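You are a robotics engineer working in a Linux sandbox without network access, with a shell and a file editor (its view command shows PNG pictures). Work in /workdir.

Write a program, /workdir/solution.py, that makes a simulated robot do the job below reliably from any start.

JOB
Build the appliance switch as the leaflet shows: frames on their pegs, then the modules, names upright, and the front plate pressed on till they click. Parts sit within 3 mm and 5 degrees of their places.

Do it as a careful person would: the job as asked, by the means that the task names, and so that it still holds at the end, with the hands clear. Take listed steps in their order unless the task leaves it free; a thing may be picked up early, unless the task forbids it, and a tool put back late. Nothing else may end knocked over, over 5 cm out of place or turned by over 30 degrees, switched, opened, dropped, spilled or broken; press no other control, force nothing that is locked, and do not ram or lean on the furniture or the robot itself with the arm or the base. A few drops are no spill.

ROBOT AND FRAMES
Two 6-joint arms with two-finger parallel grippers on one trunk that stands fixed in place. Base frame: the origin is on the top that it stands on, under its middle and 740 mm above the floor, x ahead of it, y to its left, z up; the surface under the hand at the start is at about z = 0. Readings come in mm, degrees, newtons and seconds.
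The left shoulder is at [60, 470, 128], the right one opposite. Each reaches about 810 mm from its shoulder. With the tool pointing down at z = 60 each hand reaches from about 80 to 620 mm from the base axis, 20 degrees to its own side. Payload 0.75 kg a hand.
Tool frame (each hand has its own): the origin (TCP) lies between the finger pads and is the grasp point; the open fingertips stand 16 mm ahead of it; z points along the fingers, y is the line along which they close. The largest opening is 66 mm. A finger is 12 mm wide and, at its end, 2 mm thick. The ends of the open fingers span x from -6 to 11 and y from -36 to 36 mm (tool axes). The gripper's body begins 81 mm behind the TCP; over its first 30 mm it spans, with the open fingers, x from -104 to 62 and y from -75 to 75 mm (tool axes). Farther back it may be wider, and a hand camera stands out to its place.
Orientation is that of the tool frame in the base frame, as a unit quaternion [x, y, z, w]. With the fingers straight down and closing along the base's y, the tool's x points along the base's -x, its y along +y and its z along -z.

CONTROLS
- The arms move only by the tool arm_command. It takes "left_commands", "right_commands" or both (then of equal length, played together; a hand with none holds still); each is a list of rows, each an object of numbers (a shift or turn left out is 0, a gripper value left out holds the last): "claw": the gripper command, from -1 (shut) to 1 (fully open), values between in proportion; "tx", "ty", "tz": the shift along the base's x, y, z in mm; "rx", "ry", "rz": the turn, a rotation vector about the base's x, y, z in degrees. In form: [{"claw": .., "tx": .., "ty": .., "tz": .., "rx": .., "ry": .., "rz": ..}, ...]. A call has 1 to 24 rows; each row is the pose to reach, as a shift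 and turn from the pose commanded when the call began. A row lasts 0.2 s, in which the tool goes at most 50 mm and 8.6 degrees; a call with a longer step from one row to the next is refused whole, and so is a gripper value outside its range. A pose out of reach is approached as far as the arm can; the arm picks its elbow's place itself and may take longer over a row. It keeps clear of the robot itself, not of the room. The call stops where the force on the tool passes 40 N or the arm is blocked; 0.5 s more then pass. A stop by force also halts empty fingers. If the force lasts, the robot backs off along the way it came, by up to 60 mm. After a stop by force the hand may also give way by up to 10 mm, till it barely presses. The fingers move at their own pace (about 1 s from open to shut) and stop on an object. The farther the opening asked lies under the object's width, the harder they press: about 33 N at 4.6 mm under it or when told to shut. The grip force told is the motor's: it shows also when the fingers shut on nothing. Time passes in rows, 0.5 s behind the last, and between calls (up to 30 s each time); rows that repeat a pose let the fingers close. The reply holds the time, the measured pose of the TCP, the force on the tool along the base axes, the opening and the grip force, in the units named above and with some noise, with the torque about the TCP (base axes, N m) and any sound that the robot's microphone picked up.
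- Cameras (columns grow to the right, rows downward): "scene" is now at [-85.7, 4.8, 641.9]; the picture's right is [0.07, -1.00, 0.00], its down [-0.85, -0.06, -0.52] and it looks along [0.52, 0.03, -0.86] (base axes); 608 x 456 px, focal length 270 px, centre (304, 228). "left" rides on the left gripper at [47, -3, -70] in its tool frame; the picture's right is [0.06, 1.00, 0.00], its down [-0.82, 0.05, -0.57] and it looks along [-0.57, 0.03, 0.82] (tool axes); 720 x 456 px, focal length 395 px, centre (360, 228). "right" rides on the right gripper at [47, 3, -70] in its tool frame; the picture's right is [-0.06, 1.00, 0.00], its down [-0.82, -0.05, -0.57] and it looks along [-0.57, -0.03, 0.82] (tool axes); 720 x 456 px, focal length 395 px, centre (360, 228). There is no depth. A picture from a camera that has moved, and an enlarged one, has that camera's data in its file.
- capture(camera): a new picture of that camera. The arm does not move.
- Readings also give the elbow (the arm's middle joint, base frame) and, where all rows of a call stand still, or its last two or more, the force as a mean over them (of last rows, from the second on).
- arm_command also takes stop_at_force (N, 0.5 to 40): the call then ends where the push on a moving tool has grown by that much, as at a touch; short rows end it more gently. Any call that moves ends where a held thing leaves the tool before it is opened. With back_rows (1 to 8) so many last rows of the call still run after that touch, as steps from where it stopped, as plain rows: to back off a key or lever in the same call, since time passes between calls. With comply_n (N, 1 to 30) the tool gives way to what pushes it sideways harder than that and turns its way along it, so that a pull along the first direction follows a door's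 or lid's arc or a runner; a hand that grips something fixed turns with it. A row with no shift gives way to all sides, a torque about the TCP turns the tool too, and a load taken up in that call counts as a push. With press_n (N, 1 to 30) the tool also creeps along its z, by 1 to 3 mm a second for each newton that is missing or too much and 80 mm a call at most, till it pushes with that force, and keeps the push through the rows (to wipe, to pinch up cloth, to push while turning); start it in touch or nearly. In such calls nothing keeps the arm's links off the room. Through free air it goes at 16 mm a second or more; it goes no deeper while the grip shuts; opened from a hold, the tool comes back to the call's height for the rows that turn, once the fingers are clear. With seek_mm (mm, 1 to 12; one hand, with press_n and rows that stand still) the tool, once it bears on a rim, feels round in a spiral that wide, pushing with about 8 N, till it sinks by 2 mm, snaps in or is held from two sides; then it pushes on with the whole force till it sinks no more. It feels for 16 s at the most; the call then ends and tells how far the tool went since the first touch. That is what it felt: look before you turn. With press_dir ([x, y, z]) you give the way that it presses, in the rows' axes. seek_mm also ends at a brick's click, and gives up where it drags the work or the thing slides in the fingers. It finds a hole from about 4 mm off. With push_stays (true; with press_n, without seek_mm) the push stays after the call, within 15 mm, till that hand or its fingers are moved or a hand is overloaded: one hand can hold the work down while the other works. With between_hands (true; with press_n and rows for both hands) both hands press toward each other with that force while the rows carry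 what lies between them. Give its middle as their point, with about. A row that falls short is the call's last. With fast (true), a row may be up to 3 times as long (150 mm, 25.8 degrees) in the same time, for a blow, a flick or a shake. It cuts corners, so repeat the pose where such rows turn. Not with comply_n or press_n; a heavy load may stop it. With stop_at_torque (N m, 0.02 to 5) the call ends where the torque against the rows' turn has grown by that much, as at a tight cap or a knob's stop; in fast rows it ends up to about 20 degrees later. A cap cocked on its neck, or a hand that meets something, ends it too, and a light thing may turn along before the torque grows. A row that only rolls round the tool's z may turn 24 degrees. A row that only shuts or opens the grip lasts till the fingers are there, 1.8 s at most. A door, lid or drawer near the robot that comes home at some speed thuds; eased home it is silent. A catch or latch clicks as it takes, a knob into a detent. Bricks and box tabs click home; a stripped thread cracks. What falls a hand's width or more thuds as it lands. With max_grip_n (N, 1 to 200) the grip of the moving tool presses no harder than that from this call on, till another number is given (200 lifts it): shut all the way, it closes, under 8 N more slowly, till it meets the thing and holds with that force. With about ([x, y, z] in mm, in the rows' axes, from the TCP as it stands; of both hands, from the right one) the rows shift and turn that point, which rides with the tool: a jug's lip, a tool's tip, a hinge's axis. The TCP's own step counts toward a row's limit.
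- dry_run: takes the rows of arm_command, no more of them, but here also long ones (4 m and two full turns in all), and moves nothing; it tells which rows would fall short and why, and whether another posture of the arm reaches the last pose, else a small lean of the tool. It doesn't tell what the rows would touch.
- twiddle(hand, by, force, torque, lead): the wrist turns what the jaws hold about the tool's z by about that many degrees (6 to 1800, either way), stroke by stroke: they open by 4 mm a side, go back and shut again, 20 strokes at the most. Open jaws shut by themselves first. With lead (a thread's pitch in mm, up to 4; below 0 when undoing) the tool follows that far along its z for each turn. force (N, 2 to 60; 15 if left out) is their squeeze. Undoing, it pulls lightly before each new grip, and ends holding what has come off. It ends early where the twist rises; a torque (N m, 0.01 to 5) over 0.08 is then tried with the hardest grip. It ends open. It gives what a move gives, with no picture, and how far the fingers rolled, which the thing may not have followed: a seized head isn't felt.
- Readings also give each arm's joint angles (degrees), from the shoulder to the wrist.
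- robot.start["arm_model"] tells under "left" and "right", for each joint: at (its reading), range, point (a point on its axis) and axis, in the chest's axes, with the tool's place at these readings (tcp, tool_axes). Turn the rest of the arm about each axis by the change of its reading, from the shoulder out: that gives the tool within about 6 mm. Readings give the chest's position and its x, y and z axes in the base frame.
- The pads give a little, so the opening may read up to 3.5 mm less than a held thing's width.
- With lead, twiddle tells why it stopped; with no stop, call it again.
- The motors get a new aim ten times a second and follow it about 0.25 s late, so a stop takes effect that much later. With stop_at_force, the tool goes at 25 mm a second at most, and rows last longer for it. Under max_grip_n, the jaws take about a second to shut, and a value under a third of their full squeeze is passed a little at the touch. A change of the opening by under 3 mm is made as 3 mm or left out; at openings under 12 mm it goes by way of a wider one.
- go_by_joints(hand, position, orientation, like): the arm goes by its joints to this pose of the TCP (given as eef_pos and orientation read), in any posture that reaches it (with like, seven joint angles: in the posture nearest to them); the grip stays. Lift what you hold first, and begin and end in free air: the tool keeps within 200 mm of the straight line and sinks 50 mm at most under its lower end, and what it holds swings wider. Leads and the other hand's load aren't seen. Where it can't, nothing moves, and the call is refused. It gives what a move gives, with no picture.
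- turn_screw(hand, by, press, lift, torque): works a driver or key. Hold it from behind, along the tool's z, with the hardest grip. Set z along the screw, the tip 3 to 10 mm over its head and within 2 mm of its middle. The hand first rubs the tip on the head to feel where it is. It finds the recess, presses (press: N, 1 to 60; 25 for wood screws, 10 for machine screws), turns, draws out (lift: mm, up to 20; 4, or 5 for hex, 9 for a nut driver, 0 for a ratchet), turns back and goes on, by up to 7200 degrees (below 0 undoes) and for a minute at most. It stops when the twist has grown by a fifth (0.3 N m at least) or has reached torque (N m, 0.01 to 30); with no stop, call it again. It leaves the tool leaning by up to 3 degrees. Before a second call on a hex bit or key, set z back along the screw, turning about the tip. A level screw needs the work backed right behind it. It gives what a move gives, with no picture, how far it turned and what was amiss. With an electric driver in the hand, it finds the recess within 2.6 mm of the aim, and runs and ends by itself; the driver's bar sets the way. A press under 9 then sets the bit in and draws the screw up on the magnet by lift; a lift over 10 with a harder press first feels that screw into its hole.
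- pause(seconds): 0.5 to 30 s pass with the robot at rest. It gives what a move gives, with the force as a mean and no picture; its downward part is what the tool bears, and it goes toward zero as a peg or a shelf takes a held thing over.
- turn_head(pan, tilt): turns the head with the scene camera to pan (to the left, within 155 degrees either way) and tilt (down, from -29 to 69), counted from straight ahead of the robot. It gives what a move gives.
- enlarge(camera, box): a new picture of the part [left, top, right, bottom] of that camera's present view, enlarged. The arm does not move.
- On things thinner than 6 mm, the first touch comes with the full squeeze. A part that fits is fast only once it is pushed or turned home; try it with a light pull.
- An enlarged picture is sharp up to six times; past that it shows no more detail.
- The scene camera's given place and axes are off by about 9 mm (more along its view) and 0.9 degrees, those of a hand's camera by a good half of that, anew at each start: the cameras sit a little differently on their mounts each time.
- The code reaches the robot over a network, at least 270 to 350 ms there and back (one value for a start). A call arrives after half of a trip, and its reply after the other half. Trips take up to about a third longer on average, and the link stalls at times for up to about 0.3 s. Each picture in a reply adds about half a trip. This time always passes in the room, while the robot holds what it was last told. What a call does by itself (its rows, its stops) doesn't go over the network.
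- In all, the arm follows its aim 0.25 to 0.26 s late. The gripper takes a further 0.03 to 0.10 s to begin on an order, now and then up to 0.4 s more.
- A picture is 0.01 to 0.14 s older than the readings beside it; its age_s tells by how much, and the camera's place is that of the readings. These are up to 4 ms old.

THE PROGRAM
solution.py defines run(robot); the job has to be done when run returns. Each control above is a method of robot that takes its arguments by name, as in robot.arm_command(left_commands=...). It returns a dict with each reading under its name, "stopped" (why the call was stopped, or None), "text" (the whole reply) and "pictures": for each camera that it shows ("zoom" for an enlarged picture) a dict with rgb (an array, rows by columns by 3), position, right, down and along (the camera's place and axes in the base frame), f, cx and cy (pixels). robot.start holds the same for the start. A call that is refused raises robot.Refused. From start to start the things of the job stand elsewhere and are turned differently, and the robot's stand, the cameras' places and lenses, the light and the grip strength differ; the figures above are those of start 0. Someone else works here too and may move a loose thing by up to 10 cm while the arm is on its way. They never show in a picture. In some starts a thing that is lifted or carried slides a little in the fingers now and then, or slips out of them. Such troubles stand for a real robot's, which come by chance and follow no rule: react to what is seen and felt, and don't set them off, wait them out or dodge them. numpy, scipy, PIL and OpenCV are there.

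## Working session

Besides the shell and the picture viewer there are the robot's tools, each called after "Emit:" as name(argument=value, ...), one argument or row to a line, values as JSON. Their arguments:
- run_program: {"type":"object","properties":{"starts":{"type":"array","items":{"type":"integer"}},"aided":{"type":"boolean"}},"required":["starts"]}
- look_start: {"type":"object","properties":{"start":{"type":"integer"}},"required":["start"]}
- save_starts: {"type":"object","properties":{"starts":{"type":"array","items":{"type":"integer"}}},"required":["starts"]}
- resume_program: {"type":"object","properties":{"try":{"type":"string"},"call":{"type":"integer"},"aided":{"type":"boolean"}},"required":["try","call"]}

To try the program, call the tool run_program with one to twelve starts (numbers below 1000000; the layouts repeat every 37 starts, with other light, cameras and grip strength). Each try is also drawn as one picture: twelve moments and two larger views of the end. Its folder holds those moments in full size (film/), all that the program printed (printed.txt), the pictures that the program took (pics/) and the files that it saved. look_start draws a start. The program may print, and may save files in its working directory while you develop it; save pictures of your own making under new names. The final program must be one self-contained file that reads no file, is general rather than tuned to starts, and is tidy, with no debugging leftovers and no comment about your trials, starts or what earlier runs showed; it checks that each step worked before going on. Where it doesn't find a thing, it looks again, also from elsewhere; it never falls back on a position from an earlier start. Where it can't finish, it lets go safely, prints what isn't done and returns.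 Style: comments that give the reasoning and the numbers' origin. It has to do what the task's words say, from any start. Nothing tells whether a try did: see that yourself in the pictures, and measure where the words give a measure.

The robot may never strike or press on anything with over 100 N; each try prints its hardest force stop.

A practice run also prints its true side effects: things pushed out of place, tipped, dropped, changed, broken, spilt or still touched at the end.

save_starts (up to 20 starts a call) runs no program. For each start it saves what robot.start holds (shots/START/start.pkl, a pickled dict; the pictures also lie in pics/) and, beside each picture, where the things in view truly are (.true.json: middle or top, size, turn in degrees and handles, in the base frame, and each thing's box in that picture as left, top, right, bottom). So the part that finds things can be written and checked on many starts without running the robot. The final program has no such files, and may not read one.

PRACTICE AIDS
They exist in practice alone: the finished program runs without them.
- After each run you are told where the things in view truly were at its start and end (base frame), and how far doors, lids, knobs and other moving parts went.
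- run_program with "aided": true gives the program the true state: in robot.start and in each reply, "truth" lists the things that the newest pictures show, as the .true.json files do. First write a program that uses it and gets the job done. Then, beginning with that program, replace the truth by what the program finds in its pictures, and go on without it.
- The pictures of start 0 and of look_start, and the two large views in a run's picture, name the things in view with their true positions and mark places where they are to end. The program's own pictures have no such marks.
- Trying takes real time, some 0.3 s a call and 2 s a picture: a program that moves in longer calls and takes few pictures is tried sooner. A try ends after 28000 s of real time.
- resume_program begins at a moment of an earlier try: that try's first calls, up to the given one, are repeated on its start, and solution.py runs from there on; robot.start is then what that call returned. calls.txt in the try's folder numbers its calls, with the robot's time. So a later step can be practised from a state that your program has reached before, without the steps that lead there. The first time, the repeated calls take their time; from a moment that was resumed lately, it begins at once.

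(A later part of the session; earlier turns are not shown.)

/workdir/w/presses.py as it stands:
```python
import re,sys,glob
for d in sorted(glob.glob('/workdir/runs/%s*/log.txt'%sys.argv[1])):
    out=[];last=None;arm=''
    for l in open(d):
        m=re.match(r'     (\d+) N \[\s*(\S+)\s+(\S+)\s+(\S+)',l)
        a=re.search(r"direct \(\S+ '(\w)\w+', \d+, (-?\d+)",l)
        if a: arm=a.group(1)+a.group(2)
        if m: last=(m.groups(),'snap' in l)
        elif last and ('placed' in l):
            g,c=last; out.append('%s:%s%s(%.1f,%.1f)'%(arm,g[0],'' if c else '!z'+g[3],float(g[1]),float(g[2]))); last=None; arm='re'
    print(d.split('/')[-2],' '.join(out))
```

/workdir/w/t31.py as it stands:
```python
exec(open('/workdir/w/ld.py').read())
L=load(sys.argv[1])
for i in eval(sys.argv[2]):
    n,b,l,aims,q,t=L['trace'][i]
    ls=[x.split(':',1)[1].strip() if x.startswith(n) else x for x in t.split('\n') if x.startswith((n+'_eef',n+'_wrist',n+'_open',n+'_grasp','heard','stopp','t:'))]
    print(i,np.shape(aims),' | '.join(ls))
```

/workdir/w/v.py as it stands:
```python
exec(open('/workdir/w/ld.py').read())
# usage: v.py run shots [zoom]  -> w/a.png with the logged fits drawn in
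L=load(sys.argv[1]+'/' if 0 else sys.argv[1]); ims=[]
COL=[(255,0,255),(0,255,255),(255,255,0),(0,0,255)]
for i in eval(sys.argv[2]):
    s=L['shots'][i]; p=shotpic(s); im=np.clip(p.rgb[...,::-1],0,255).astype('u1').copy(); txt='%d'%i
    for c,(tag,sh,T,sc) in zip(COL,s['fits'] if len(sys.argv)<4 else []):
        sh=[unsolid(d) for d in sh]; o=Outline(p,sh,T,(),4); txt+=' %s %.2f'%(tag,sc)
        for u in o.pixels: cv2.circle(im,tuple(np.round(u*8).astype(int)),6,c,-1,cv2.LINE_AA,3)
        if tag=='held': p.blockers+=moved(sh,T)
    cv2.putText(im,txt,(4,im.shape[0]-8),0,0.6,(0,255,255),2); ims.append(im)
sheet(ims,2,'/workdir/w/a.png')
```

Emit:
run_program(
  starts=[48,50,51,52,53,54,55,56,57,58],
)

```text
start 48: the program ran to its end; ended at 1289 s after 632 calls; force stops 0; side effects: none; picture: runs/019_start48/film.png
truly, at the start (base frame, mm): grid frame middle [115.0, 208.0, 4.0], turned -68.0 degrees; grid frame middle [295.0, 215.0, 12.0], turned -90.0 degrees; red switch module middle [311.0, -307.0, 20.0], turned -82.0 degrees; fuse module middle [195.0, -168.0, 18.0], turned -63.0 degrees; black switch module middle [297.0, -160.0, 12.0], turned -66.0 degrees; fuse module middle [147.0, -229.0, 18.0], turned -83.0 degrees; blue switch module middle [293.0, -387.0, 20.0], turned -56.0 degrees; fuse module middle [233.0, -267.0, 12.0], turned 93.0 degrees; green switch module middle [304.0, -225.0, 20.0], turned -92.0 degrees; fuse module middle [126.0, -283.0, 18.0], turned -87.0 degrees; brass front plate middle [304.0, 401.0, 8.0], turned -56.0 degrees; grid switch leaflet middle [501.0, -123.0, 133.0], turned -105.0 degrees; insulating tape middle [590.0, -510.0, 10.0], turned -90.0 degrees
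truly, at the end (base frame, mm): red switch module middle [271.0, 28.0, 52.0], turned -90.0 degrees; fuse module middle [210.0, 27.0, 51.0], turned -90.0 degrees; black switch module middle [271.0, 2.0, 52.0], turned -90.0 degrees; fuse module middle [210.0, 2.0, 51.0], turned -91.0 degrees; blue switch module middle [271.0, -23.0, 52.0], turned -90.0 degrees; fuse module middle [210.0, -23.0, 51.0], turned -90.0 degrees; green switch module middle [271.0, -48.0, 52.0], turned -90.0 degrees; fuse module middle [211.0, -48.0, 51.0], turned -90.0 degrees; brass front plate middle [240.0, -10.0, 54.0], turned -90.0 degrees; insulating tape middle [590.0, -510.0, 10.0], turned -90.0 degrees; grid switch leaflet middle [501.0, -123.0, 133.0], turned -105.0 degrees
far frame: the left arm stopped: stopped in row 5 (left hand): the held thing left the tool; the commanded pose is now the measured one
far frame: the left arm stopped: stopped in row 4 (left hand): the held thing left the tool; the commanded pose is now the measured one
The switch is built.

start 50: the program ran to its end; ended at 1297 s after 615 calls; force stops 0; side effects: none; picture: runs/019_start50/film.png
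truly, at the start (base frame, mm): grid frame middle [167.0, 256.0, 4.0], turned -64.0 degrees; grid frame middle [359.0, 247.0, 12.0], turned -96.0 degrees; red switch module middle [435.0, -134.0, 12.0], turned -52.0 degrees; fuse module middle [262.0, -111.0, 12.0], turned 8.0 degrees; black switch module middle [350.0, -120.0, 12.0], turned 9.0 degrees; fuse module middle [158.0, -95.0, 18.0], turned -111.0 degrees; blue switch module middle [476.0, -316.0, 20.0], turned -105.0 degrees; fuse module middle [244.0, -222.0, 18.0], turned -106.0 degrees; green switch module middle [362.0, -230.0, 20.0], turned -75.0 degrees; fuse module middle [142.0, -320.0, 18.0], turned -100.0 degrees; brass front plate middle [332.0, 464.0, 8.0], turned -74.0 degrees; grid switch leaflet middle [550.0, 162.0, 133.0], turned -88.0 degrees
truly, at the end (base frame, mm): red switch module middle [319.0, 78.0, 52.0], turned -90.0 degrees; fuse module middle [260.0, 2.0, 51.0], turned -90.0 degrees; black switch module middle [320.0, 52.0, 52.0], turned -90.0 degrees; fuse module middle [260.0, 27.0, 51.0], turned -90.0 degrees; blue switch module middle [319.0, 27.0, 52.0], turned -90.0 degrees; fuse module middle [260.0, 77.0, 51.0], turned -89.0 degrees; green switch module middle [319.0, 2.0, 52.0], turned -90.0 degrees; fuse module middle [260.0, 52.0, 51.0], turned -90.0 degrees; brass front plate middle [290.0, 40.0, 54.0], turned -90.0 degrees; grid switch leaflet middle [550.0, 162.0, 133.0], turned -88.0 degrees
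red switch: the module is no longer where it was
The switch is built.

start 51: the program ran to its end; ended at 1337 s after 645 calls; force stops 0; side effects: none; picture: runs/019_start51/film.png
truly, at the start (base frame, mm): grid frame middle [145.0, 178.0, 4.0], turned -118.0 degrees; grid frame middle [321.0, 265.0, 12.0], turned -90.0 degrees; red switch module middle [435.0, -256.0, 20.0], turned -60.0 degrees; fuse module middle [283.0, -99.0, 18.0], turned -92.0 degrees; black switch module middle [363.0, -114.0, 20.0], turned -110.0 degrees; fuse module middle [268.0, -152.0, 18.0], turned -80.0 degrees; blue switch module middle [353.0, -334.0, 12.0], turned 54.0 degrees; fuse module middle [161.0, -118.0, 12.0], turned 78.0 degrees; green switch module middle [409.0, -179.0, 12.0], turned 19.0 degrees; fuse module middle [266.0, -207.0, 18.0], turned -54.0 degrees; brass front plate middle [370.0, 467.0, 8.0], turned -37.0 degrees; grid switch leaflet middle [531.0, 122.0, 133.0], turned -83.0 degrees
truly, at the end (base frame, mm): red switch module middle [320.0, 77.0, 52.0], turned -90.0 degrees; fuse module middle [260.0, 77.0, 51.0], turned -90.0 degrees; black switch module middle [319.0, 52.0, 52.0], turned -90.0 degrees; fuse module middle [259.0, 52.0, 51.0], turned -90.0 degrees; blue switch module middle [319.0, 27.0, 52.0], turned -90.0 degrees; fuse module middle [259.0, 2.0, 51.0], turned 90.0 degrees; green switch module middle [319.0, 2.0, 52.0], turned -90.0 degrees; fuse module middle [259.0, 27.0, 51.0], turned -90.0 degrees; brass front plate middle [290.0, 40.0, 54.0], turned -90.0 degrees; grid switch leaflet middle [531.0, 122.0, 133.0], turned -83.0 degrees
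fuse 4: the fingers shut to 0 mm, not 34
fuse 4: the fuse is no longer where it was
The switch is built.

start 52: the program ran to its end; ended at 978 s after 506 calls; force stops 0; side effects: none; picture: runs/019_start52/film.png
truly, at the start (base frame, mm): grid frame middle [177.0, 232.0, 4.0], turned -53.0 degrees; grid frame middle [334.0, 249.0, 12.0], turned -90.0 degrees; red switch module middle [356.0, -258.0, 20.0], turned -84.0 degrees; fuse module middle [341.0, -163.0, 18.0], turned -115.0 degrees; black switch module middle [399.0, -105.0, 20.0], turned -82.0 degrees; fuse module middle [152.0, -139.0, 18.0], turned -55.0 degrees; blue switch module middle [482.0, -325.0, 12.0], turned 41.0 degrees; fuse module middle [134.0, -206.0, 18.0], turned -76.0 degrees; green switch module middle [436.0, -158.0, 20.0], turned -92.0 degrees; fuse module middle [377.0, -314.0, 18.0], turned -126.0 degrees; brass front plate middle [300.0, 453.0, 8.0], turned -145.0 degrees; grid switch leaflet middle [597.0, 57.0, 133.0], turned -86.0 degrees
truly, at the end (base frame, mm): red switch module middle [319.0, 77.0, 52.0], turned -90.0 degrees; fuse module middle [260.0, 77.0, 51.0], turned -90.0 degrees; black switch module middle [319.0, 52.0, 52.0], turned -90.0 degrees; fuse module middle [259.0, 53.0, 51.0], turned -90.0 degrees; blue switch module middle [319.0, 27.0, 52.0], turned -90.0 degrees; fuse module middle [260.0, 2.0, 50.0], turned -90.0 degrees; green switch module middle [319.0, 2.0, 52.0], turned -90.0 degrees; fuse module middle [259.0, 28.0, 51.0], turned -90.0 degrees; brass front plate middle [290.0, 40.0, 54.0], turned -90.0 degrees
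The switch is built.

start 53: the program ran to its end; ended at 1167 s after 591 calls; force stops 0; side effects: none; picture: runs/019_start53/film.png
truly, at the start (base frame, mm): grid frame middle [152.0, 85.0, 4.0], turned -97.0 degrees; grid frame middle [317.0, 215.0, 12.0], turned -89.0 degrees; red switch module middle [453.0, -199.0, 20.0], turned -109.0 degrees; fuse module middle [156.0, -145.0, 18.0], turned -62.0 degrees; black switch module middle [369.0, -158.0, 12.0], turned -77.0 degrees; fuse module middle [247.0, -229.0, 18.0], turned -95.0 degrees; blue switch module middle [415.0, -383.0, 20.0], turned -89.0 degrees; fuse module middle [222.0, -304.0, 18.0], turned -91.0 degrees; green switch module middle [341.0, -211.0, 20.0], turned -92.0 degrees; fuse module middle [305.0, -405.0, 18.0], turned -62.0 degrees; brass front plate middle [279.0, 412.0, 8.0], turned -102.0 degrees; grid switch leaflet middle [568.0, 53.0, 133.0], turned -95.0 degrees
truly, at the end (base frame, mm): red switch module middle [320.0, 27.0, 52.0], turned -90.0 degrees; fuse module middle [259.0, 27.0, 51.0], turned -90.0 degrees; black switch module middle [320.0, 2.0, 52.0], turned -91.0 degrees; fuse module middle [260.0, 2.0, 51.0], turned -90.0 degrees; blue switch module middle [319.0, -23.0, 52.0], turned -90.0 degrees; fuse module middle [260.0, -23.0, 51.0], turned -89.0 degrees; green switch module middle [319.0, -47.0, 52.0], turned -90.0 degrees; fuse module middle [259.0, -47.0, 51.0], turned -90.0 degrees; brass front plate middle [290.0, -10.0, 54.0], turned -90.0 degrees
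The switch is built.

start 54: the program ran to its end; ended at 1214 s after 592 calls; force stops 0; side effects: none; picture: runs/019_start54/film.png
truly, at the start (base frame, mm): grid frame middle [205.0, 167.0, 9.0], turned -97.0 degrees; grid frame middle [417.0, 138.0, 4.0], turned -80.0 degrees; red switch module middle [361.0, -355.0, 20.0], turned -98.0 degrees; fuse module middle [182.0, -227.0, 18.0], turned -120.0 degrees; black switch module middle [352.0, -233.0, 20.0], turned -68.0 degrees; fuse module middle [177.0, -287.0, 12.0], turned 97.0 degrees; blue switch module middle [453.0, -426.0, 20.0], turned -114.0 degrees; fuse module middle [263.0, -264.0, 18.0], turned -84.0 degrees; green switch module middle [388.0, -286.0, 20.0], turned -77.0 degrees; fuse module middle [357.0, -435.0, 12.0], turned 143.0 degrees; brass front plate middle [386.0, 353.0, 8.0], turned -101.0 degrees; grid switch leaflet middle [545.0, -162.0, 133.0], turned -90.0 degrees
truly, at the end (base frame, mm): grid frame middle [319.0, -60.0, 50.0], turned -90.0 degrees; red switch module middle [319.0, -23.0, 52.0], turned -90.0 degrees; fuse module middle [259.0, -23.0, 51.0], turned -90.0 degrees; black switch module middle [320.0, -48.0, 52.0], turned -90.0 degrees; fuse module middle [259.0, -73.0, 51.0], turned 90.0 degrees; blue switch module middle [319.0, -73.0, 52.0], turned -90.0 degrees; fuse module middle [259.0, -48.0, 51.0], turned -90.0 degrees; green switch module middle [319.0, -98.0, 52.0], turned -90.0 degrees; fuse module middle [259.0, -98.0, 51.0], turned -90.0 degrees; brass front plate middle [290.0, -60.0, 54.0], turned -90.0 degrees; grid switch leaflet middle [545.0, -162.0, 133.0], turned -90.0 degrees; valve actuator middle [265.0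, 825.0, 26.0], turned -90.0 degrees
The switch is built.

start 55: the program ran to its end; ended at 1000 s after 491 calls; force stops 0; side effects: none; picture: runs/019_start55/film.png
truly, at the start (base frame, mm): grid frame middle [140.0, 55.0, 4.0], turned -105.0 degrees; grid frame middle [432.0, 178.0, 4.0], turned -60.0 degrees; red switch module middle [358.0, -360.0, 20.0], turned -82.0 degrees; fuse module middle [272.0, -207.0, 18.0], turned -111.0 degrees; black switch module middle [346.0, -211.0, 20.0], turned -90.0 degrees; fuse module middle [166.0, -211.0, 18.0], turned -122.0 degrees; blue switch module middle [406.0, -438.0, 20.0], turned -82.0 degrees; green switch module middle [360.0, -301.0, 20.0], turned -89.0 degrees; fuse module middle [316.0, -435.0, 12.0], turned 160.0 degrees; brass front plate middle [261.0, 408.0, 8.0], turned 166.0 degrees; grid switch leaflet middle [516.0, -124.0, 133.0], turned -86.0 degrees
truly, at the end (base frame, mm): red switch module middle [319.0, -22.0, 52.0], turned -89.0 degrees; black switch module middle [320.0, -47.0, 52.0], turned -90.0 degrees; fuse module middle [261.0, -47.0, 51.0], turned -90.0 degrees; blue switch module middle [319.0, -73.0, 52.0], turned -90.0 degrees; fuse module middle [260.0, -72.0, 51.0], turned -90.0 degrees; green switch module middle [320.0, -97.0, 52.0], turned -90.0 degrees; fuse module middle [261.0, -97.0, 51.0], turned 90.0 degrees; brass front plate middle [290.0, -60.0, 54.0], turned 90.0 degrees; grid switch leaflet middle [516.0, -124.0, 133.0], turned -86.0 degrees; valve actuator middle [265.0, 825.0, 26.0], turned -90.0 degrees
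The switch is built.

start 56: the program ran to its end; ended at 966 s after 474 calls; force stops 0; side effects: none; picture: runs/019_start56/film.png
truly, at the start (base frame, mm): grid frame middle [97.0, 119.0, 4.0], turned -111.0 degrees; grid frame middle [328.0, 235.0, 12.0], turned -85.0 degrees; red switch module middle [382.0, -307.0, 20.0], turned -102.0 degrees; fuse module middle [150.0, -183.0, 18.0], turned -71.0 degrees; black switch module middle [304.0, -172.0, 20.0], turned -106.0 degrees; fuse module middle [236.0, -238.0, 12.0], turned -74.0 degrees; blue switch module middle [318.0, -378.0, 20.0], turned -82.0 degrees; fuse module middle [315.0, -268.0, 18.0], turned -126.0 degrees; green switch module middle [393.0, -232.0, 20.0], turned -97.0 degrees; fuse module middle [163.0, -329.0, 18.0], turned -120.0 degrees; brass front plate middle [280.0, 429.0, 8.0], turned 30.0 degrees; grid switch leaflet middle [555.0, 15.0, 133.0], turned -86.0 degrees; insulating tape middle [590.0, -510.0, 10.0], turned -90.0 degrees
truly, at the end (base frame, mm): red switch module middle [269.0, 27.0, 52.0], turned -90.0 degrees; fuse module middle [209.0, 28.0, 51.0], turned -90.0 degrees; black switch module middle [269.0, 2.0, 52.0], turned -90.0 degrees; fuse module middle [209.0, -47.0, 51.0], turned 90.0 degrees; blue switch module middle [269.0, -23.0, 52.0], turned -90.0 degrees; fuse module middle [209.0, 2.0, 51.0], turned -90.0 degrees; green switch module middle [269.0, -47.0, 52.0], turned -90.0 degrees; fuse module middle [209.0, -23.0, 51.0], turned -90.0 degrees; brass front plate middle [240.0, -10.0, 54.0], turned 90.0 degrees; insulating tape middle [590.0, -510.0, 10.0], turned -90.0 degrees
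The switch is built.

start 57: the program ran to its end; ended at 1156 s after 562 calls; force stops 0; side effects: none; picture: runs/019_start57/film.png
truly, at the start (base frame, mm): grid frame middle [136.0, 58.0, 4.0], turned -81.0 degrees; grid frame middle [365.0, 131.0, 12.0], turned -98.0 degrees; red switch module middle [432.0, -357.0, 20.0], turned -90.0 degrees; fuse module middle [144.0, -118.0, 18.0], turned -61.0 degrees; black switch module middle [331.0, -193.0, 20.0], turned -87.0 degrees; fuse module middle [231.0, -254.0, 18.0], turned -96.0 degrees; blue switch module middle [352.0, -406.0, 12.0], turned 171.0 degrees; green switch module middle [358.0, -309.0, 20.0], turned -129.0 degrees; fuse module middle [248.0, -462.0, 12.0], turned 122.0 degrees; brass front plate middle [286.0, 440.0, 8.0], turned -151.0 degrees; grid switch leaflet middle [582.0, -75.0, 133.0], turned -85.0 degrees; insulating tape middle [640.0, -560.0, 10.0], turned -90.0 degrees
truly, at the end (base frame, mm): red switch module middle [320.0, -23.0, 52.0], turned -90.0 degrees; fuse module middle [261.0, -23.0, 50.0], turned -90.0 degrees; black switch module middle [321.0, -48.0, 52.0], turned -90.0 degrees; fuse module middle [260.0, -47.0, 51.0], turned -91.0 degrees; blue switch module middle [321.0, -73.0, 52.0], turned -90.0 degrees; fuse module middle [261.0, -73.0, 51.0], turned -90.0 degrees; green switch module middle [321.0, -98.0, 52.0], turned -90.0 degrees; fuse module middle [261.0, -98.0, 51.0], turned -90.0 degrees; brass front plate middle [290.0, -60.0, 54.0], turned -90.0 degrees; valve actuator middle [265.0, 825.0, 26.0], turned -90.0 degrees
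front plate: the left arm stopped: stopped in row 6 (left hand): the held thing left the tool; the commanded pose is now the measured one
The switch is built.

start 58: the program ran to its end; ended at 1204 s after 600 calls; force stops 0; side effects: none; picture: runs/019_start58/film.png
truly, at the start (base frame, mm): grid frame middle [162.0, 263.0, 4.0], turned -93.0 degrees; grid frame middle [341.0, 250.0, 12.0], turned -89.0 degrees; red switch module middle [426.0, -212.0, 20.0], turned -92.0 degrees; fuse module middle [174.0, -75.0, 18.0], turned -126.0 degrees; black switch module middle [360.0, -106.0, 20.0], turned -81.0 degrees; fuse module middle [219.0, -171.0, 18.0], turned -78.0 degrees; blue switch module middle [357.0, -280.0, 12.0], turned 66.0 degrees; fuse module middle [263.0, -235.0, 12.0], turned 56.0 degrees; green switch module middle [339.0, -197.0, 12.0], turned 70.0 degrees; fuse module middle [173.0, -330.0, 18.0], turned -120.0 degrees; brass front plate middle [316.0, 477.0, 8.0], turned -74.0 degrees; grid switch leaflet middle [525.0, 64.0, 133.0], turned -83.0 degrees
truly, at the end (base frame, mm): red switch module middle [319.0, 77.0, 52.0], turned -90.0 degrees; fuse module middle [261.0, 77.0, 51.0], turned -90.0 degrees; black switch module middle [319.0, 52.0, 52.0], turned -90.0 degrees; fuse module middle [260.0, 52.0, 51.0], turned -91.0 degrees; blue switch module middle [319.0, 27.0, 52.0], turned -90.0 degrees; fuse module middle [260.0, 27.0, 51.0], turned 90.0 degrees; green switch module middle [319.0, 2.0, 52.0], turned -90.0 degrees; fuse module middle [259.0, 3.0, 51.0], turned -90.0 degrees; brass front plate middle [290.0, 40.0, 54.0], turned -90.0 degrees
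The switch is built.
```

```bash
cd /workdir; python3 w/presses.py 019; for s in 48 57 51; do echo "== $s"; grep -B5 -A4 '^!! [a-z]' runs/019_start$s/log.txt | grep -v found | cut -c1-130; done; ls runs/019_start55/film | tail -3
```

```text
019_start48 r0:16(-0.3,0.2) r0:20(-0.3,0.2) r0:24(-0.0,0.3) r0:24(-0.5,-0.2) r0:24(-0.2,-0.2) r0:24(-0.0,0.1) r0:20(-0.3,-0.2) r0:24(-0.3,-0.1) l0:28(-0.5,-0.3)
019_start50 l24:20(-0.8,1.7) l0:24(-0.4,0.2) r6:16(-0.3,-0.3) r0:16(0.3,0.1) r12:24(-0.5,-1.2) r-6:16(-0.4,-0.4) r-6:20(-0.3,-0.3) l0:20(0.7,0.3) l0:28(-0.4,-0.9)
019_start51 l0:12!z-0.(-1.4,1.0) r18:24(-1.0,-0.5) r12:24(-0.1,-0.7) r6:20(0.2,-0.5) r6:20(0.1,-0.8) r12:28!z5.5(-0.8,-1.8) re:20(-0.5,0.3) r6:20(-0.4,-0.7) r0:20(-0.2,0.2) r0:24(0.0,-0.9) l0:28(-0.2,0.3)
019_start52 r18:16(-0.4,-2.4) r12:20(-0.3,-0.9) r6:20(0.0,-0.4) r0:16(0.1,-0.7) r12:28(0.3,-0.7) r6:24(-0.1,-0.4) r0:20(0.0,-0.4) r0:28(-0.3,-0.3) l0:24(0.6,-0.6)
019_start53 l0:8!z0.9(-0.9,1.4) r6:26!z6.1(0.3,-0.6) re:16(-0.1,0.7) r0:28(0.4,0.1) r0:28!z6.6(0.4,-0.7) re:20(0.5,-0.6) r0:20(0.0,-0.4) r0:24(-0.4,0.0) r0:28!z6.7(1.0,-0.5) re:24(0.0,0.4) r0:16(0.1,-0.6) r0:16(0.1,-0.9) l0:20(0.5,-0.5)
019_start54 r0:20(-0.5,0.9) r0:20(0.0,0.3) r0:28!z5.2(-0.4,-0.6) re:24(0.3,-0.7) r0:24(-0.3,-0.1) r0:16(-0.2,-0.1) r0:28!z5.9(0.0,-0.5) re:24(-0.1,-0.0) r0:24(-0.1,0.2) r0:28!z6.5(-0.2,0.5) re:36!z5.4(-0.0,0.7) re:24(0.4,-0.3) l6:24(0.3,0.5)
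019_start55 r0:20(-0.2,0.1) r0:16(-0.1,-0.6) r0:24(-0.2,-0.3) r0:16(-0.4,-0.7) r0:16(0.2,-1.0) r0:24(0.1,-0.4) r0:20(0.3,-0.0) r0:24(-0.2,-0.7) l-12:32(0.3,1.0)
019_start56 r0:28(-0.2,-0.2) r0:24(0.2,-0.1) r0:28(0.8,-0.3) r0:20(0.0,-0.6) r0:16(0.0,-0.6) r0:16(0.2,-1.0) r0:24(0.3,-0.9) r0:24(0.2,-0.1) l0:28(-0.0,0.9)
019_start57 r0:16(0.5,-0.6) r0:20(0.1,-0.1) r0:28(-0.5,-0.0) r0:20(-0.0,-0.2) r0:24(0.4,-0.4) r0:16(-0.0,-0.6) r0:24(-0.8,0.2) r0:16(-0.0,-0.7) l6:24(-0.4,0.3)
019_start58 r18:24(0.7,-2.1) r12:28(1.0,-1.6) r6:24(1.0,-0.7) r6:28(0.7,-0.8) l-6:20(0.0,0.5) r6:24(0.4,-0.8) r0:28!z6.1(1.0,-0.5) re:28(0.1,0.1) r0:28(0.4,-0.9) l0:24(0.4,1.2)
== 48
far frame : frame [290.6 218.1   7.2] direct (0.0, 'left', 180, 0) shift None call 23 shot 19
   part 0.8 597 [ 1.4 -2.2  0.9 -1.1  0.1 -0. ]  #19
     at grasp [-0.2  0.7  0.5  0.3  0.  -0.1] F [1.2, -2.2, -1.2] o66.0 c27 
     shut [-0.1  0.4  0.6  0.2  0.1 -0.1] F [3.1, -3.5, 0.5] o51.0 c28 
   held 0.75 [ 0.6 -0.   0.6 -0.1  0.   0. ]  #20
!! far frame: the left arm stopped: stopped in row 5 (left hand): the held thing left the tool; the commanded pose is now the meas
--
far frame : frame [286.9 220.6   5.6] direct (0.1, 'left', 180, 0) shift None call 50 shot 32
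   part 0.8 601 [ 2.1 -2.4  2.5 -1.   0.3  0. ]  #32
     at grasp [-0.1 -0.3 -0.5 -0.  -0.3 -0.1] F [0.4, -1.6, 2.9] o66.0 c53 
     shut [-0.2  0.2 -0.6  0.  -0.2 -0.2] F [-4.1, 2.0, 2.9] o51.0 c54 
   held 0.73 [ 0.9 -0.1 -0.3  0.5  0.1 -0.2]  #33
!! far frame: the left arm stopped: stopped in row 4 (left hand): the held thing left the tool; the commanded pose is now the meas
== 57
front plate : plate [283.7 442.4  -0.5] direct (2.0, 'left', 0, 6) shift None call 387 shot 77
   part 0.81 441 [-0.2 -0.9  0.5 -0.1  0.2 -0. ]  #77
     at grasp [ 0.4 -0.6  0.1  0.   0.1 -0.1] F [0.0, 0.2, -5.6] o50.0 c394 
     shut [ 0.7 -0.6  0.3  0.1  0.   0.1] F [-0.7, -0.5, 0.5] o23.9 c395 
   held 0.81 [-0.2 -0.   0.3  0.1 -0.   0. ]  #78
!! front plate: the left arm stopped: stopped in row 6 (left hand): the held thing left the tool; the commanded pose is now the me
front plate : plate [279.2 442.3  -0.1] direct (2.0, 'left', 0, 6) shift None call 418 shot 90
   part 0.81 437 [ 1.  -0.9  0.4 -0.1  0.1 -0. ]  #90
     at grasp [ 0.4 -1.7 -0.8 -0.2 -0.1  0.1] F [-0.1, 1.4, -4.2] o50.0 c424 
== 51
   placed 0.79 165 [-0.4 -2.1  0.2 -7.  -0.6 -2. ] True  #80
fuse 4 : fuse [ 123.2 -173.3   24.3] direct (0.3, 'right', 0, 0) shift None call 429 shot 81
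   part 0.92 215 [ 0.   0.1 -0.2  0.9  0.1 -0.2]  #81
     at grasp [-0.1 -0.5 -0.1  0.2  0.1 -0.1] F [-1.3, -2.6, 0.6] o47.9 c437 
     shut [ 0.9 -0.6 -0.5 -0.1 -0.   0. ] F [-0.6, -6.4, -0.8] o0.0 c438 
!! fuse 4: the fingers shut to 0 mm, not 34
fuse 4 : fuse [ 123.2 -173.1   24. ] direct (0.3, 'right', 180, 0) shift None call 441 shot 82
   anew module 0.03 0.02  #82
   part 0.02 208 [ 2.6 12.7  1.3  0.   0.1  0.4]  #82
!! fuse 4: the fuse is no longer where it was
fuse 4 : fuse [  48.8 -204.5   24.1] direct (0.2, 'right', 180, 0) shift None call 459 shot 94
   part 0.91 226 [ 0.9  2.6  0.3 -0.1 -0.3  0.1]  #94
09_801s.png
10_891s.png
11_1000s.png
```

View /workdir/runs/019_start55/film.png

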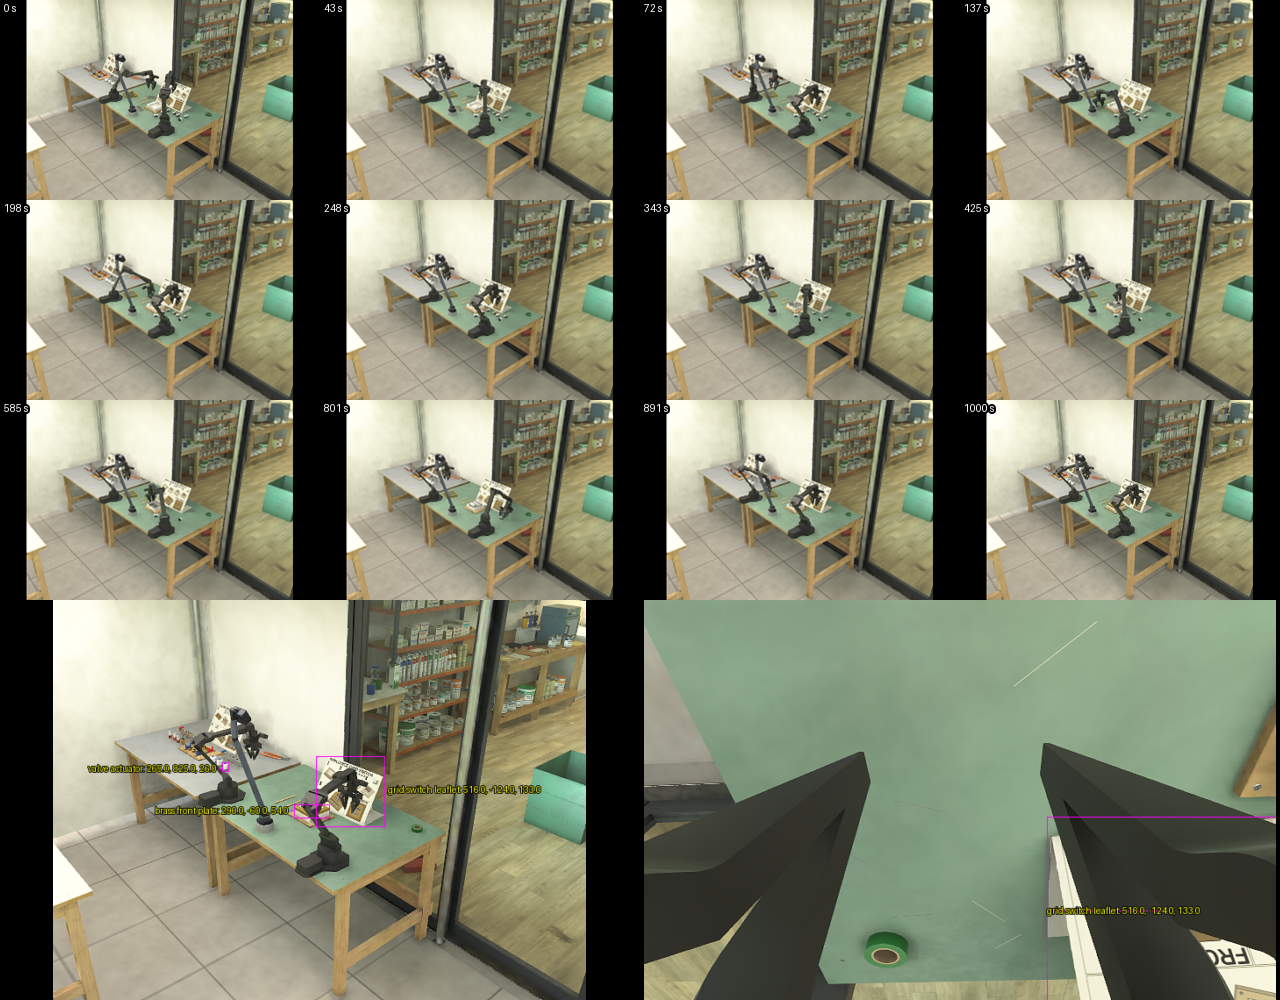

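```bash
cd /workdir; grep "placed" runs/019_start55/log.txt | tail -7; python3 w/v.py 019_start55 "[-4,-3,-2,-1]" nofit; python3 w/t31.py 019_start48 "[28,29,30,31,54,55,56,57]";  python3 w/t31.py 019_start57 "[395,396,397,398]"
```

```text
   placed 0.73 186 [-0.1  0.5  0.5  0.4 -0.6  0. ] True  #53
   placed 0.79 179 [ 0.4  0.7  0.2  1.  -1.9 -0.3] True  #58
   placed 0.77 155 [-0.2 -0.2  0.9 -0.8 -1.8 -0.1] True  #63
   placed 0.69 164 [ 0.6  2.   2.   6.9 -2.3 -2.3] True  #72
   placed 0.91 237 [-0.6 -0.3  2.2  0.2  0.3  0.4] False  #77
   placed 0.81 256 [-0.4 -0.2  2.2 -0.1  0.5  0.4] False  #78
   placed 0.82 236 [-0.1  0.2  0.5 -0.2  0.6  0. ] True  #79
28 (5, 6) t: 128.1 | [292.3, 210.2, 36.4] | [1.0, -0.8, -5.3] | [-0.09, -0.04, -0.04] | 51.0 | 32.8
29 (5, 6) t: 129.9 | [290.7, 210.3, 53.6] | [-0.1, -0.2, -4.9] | [0.0, -0.06, 0.06] | 51.0 | 33.2
30 (5, 6) t: 133.1 | [289.3, 210.2, 102.9] | [-0.8, 0.7, 0.0] | [0.02, -0.06, 0.05] | 0.0 | 20.7 | stopped in row 5 (left hand): the held thing left the tool; the commanded pose is now the measured one
31 () t: 134.2 | [289.2, 210.3, 103.0] | [-2.6, 1.8, -0.3] | [-0.02, -0.08, 0.04] | 0.0 | 19.8
54 (6, 6) t: 222.2 | [287.7, 214.0, 36.5] | [-0.3, -0.3, -4.5] | [-0.07, -0.07, 0.0] | 51.0 | 33.1
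55 (5, 6) t: 224.0 | [287.6, 213.8, 55.4] | [0.9, -1.0, -4.9] | [-0.1, -0.03, -0.07] | 51.0 | 33.8
56 (5, 6) t: 226.7 | [287.0, 213.5, 99.9] | [-0.7, 0.6, 0.4] | [0.0, -0.08, 0.03] | 0.0 | 19.3 | stopped in row 4 (left hand): the held thing left the tool; the commanded pose is now the measured one
57 () t: 227.8 | [287.0, 213.5, 99.9] | [-0.6, 0.2, 0.7] | [-0.01, -0.09, 0.01] | 0.0 | 18.7
395 (5, 6) t: 970.2 | [290.7, 440.5, 31.0] | [2.5, -0.4, -5.2] | [0.01, 0.08, 0.0] | 23.9 | 32.8
396 (5, 6) t: 972.1 | [289.2, 440.2, 48.0] | [0.1, 0.7, -7.2] | [-0.02, -0.13, -0.03] | 23.9 | 32.6
397 (6, 6) t: 975.6 | [288.2, 438.7, 113.0] | [-0.4, -1.2, -0.6] | [0.06, 0.05, 0.06] | 0.0 | 25.9 | heard: thud | stopped in row 6 (left hand): the held thing left the tool; the commanded pose is now the measured one
398 () t: 976.7 | [288.3, 438.7, 113.0] | [0.1, -1.1, -0.1] | [0.06, 0.01, 0.07] | 0.0 | 26.1
```

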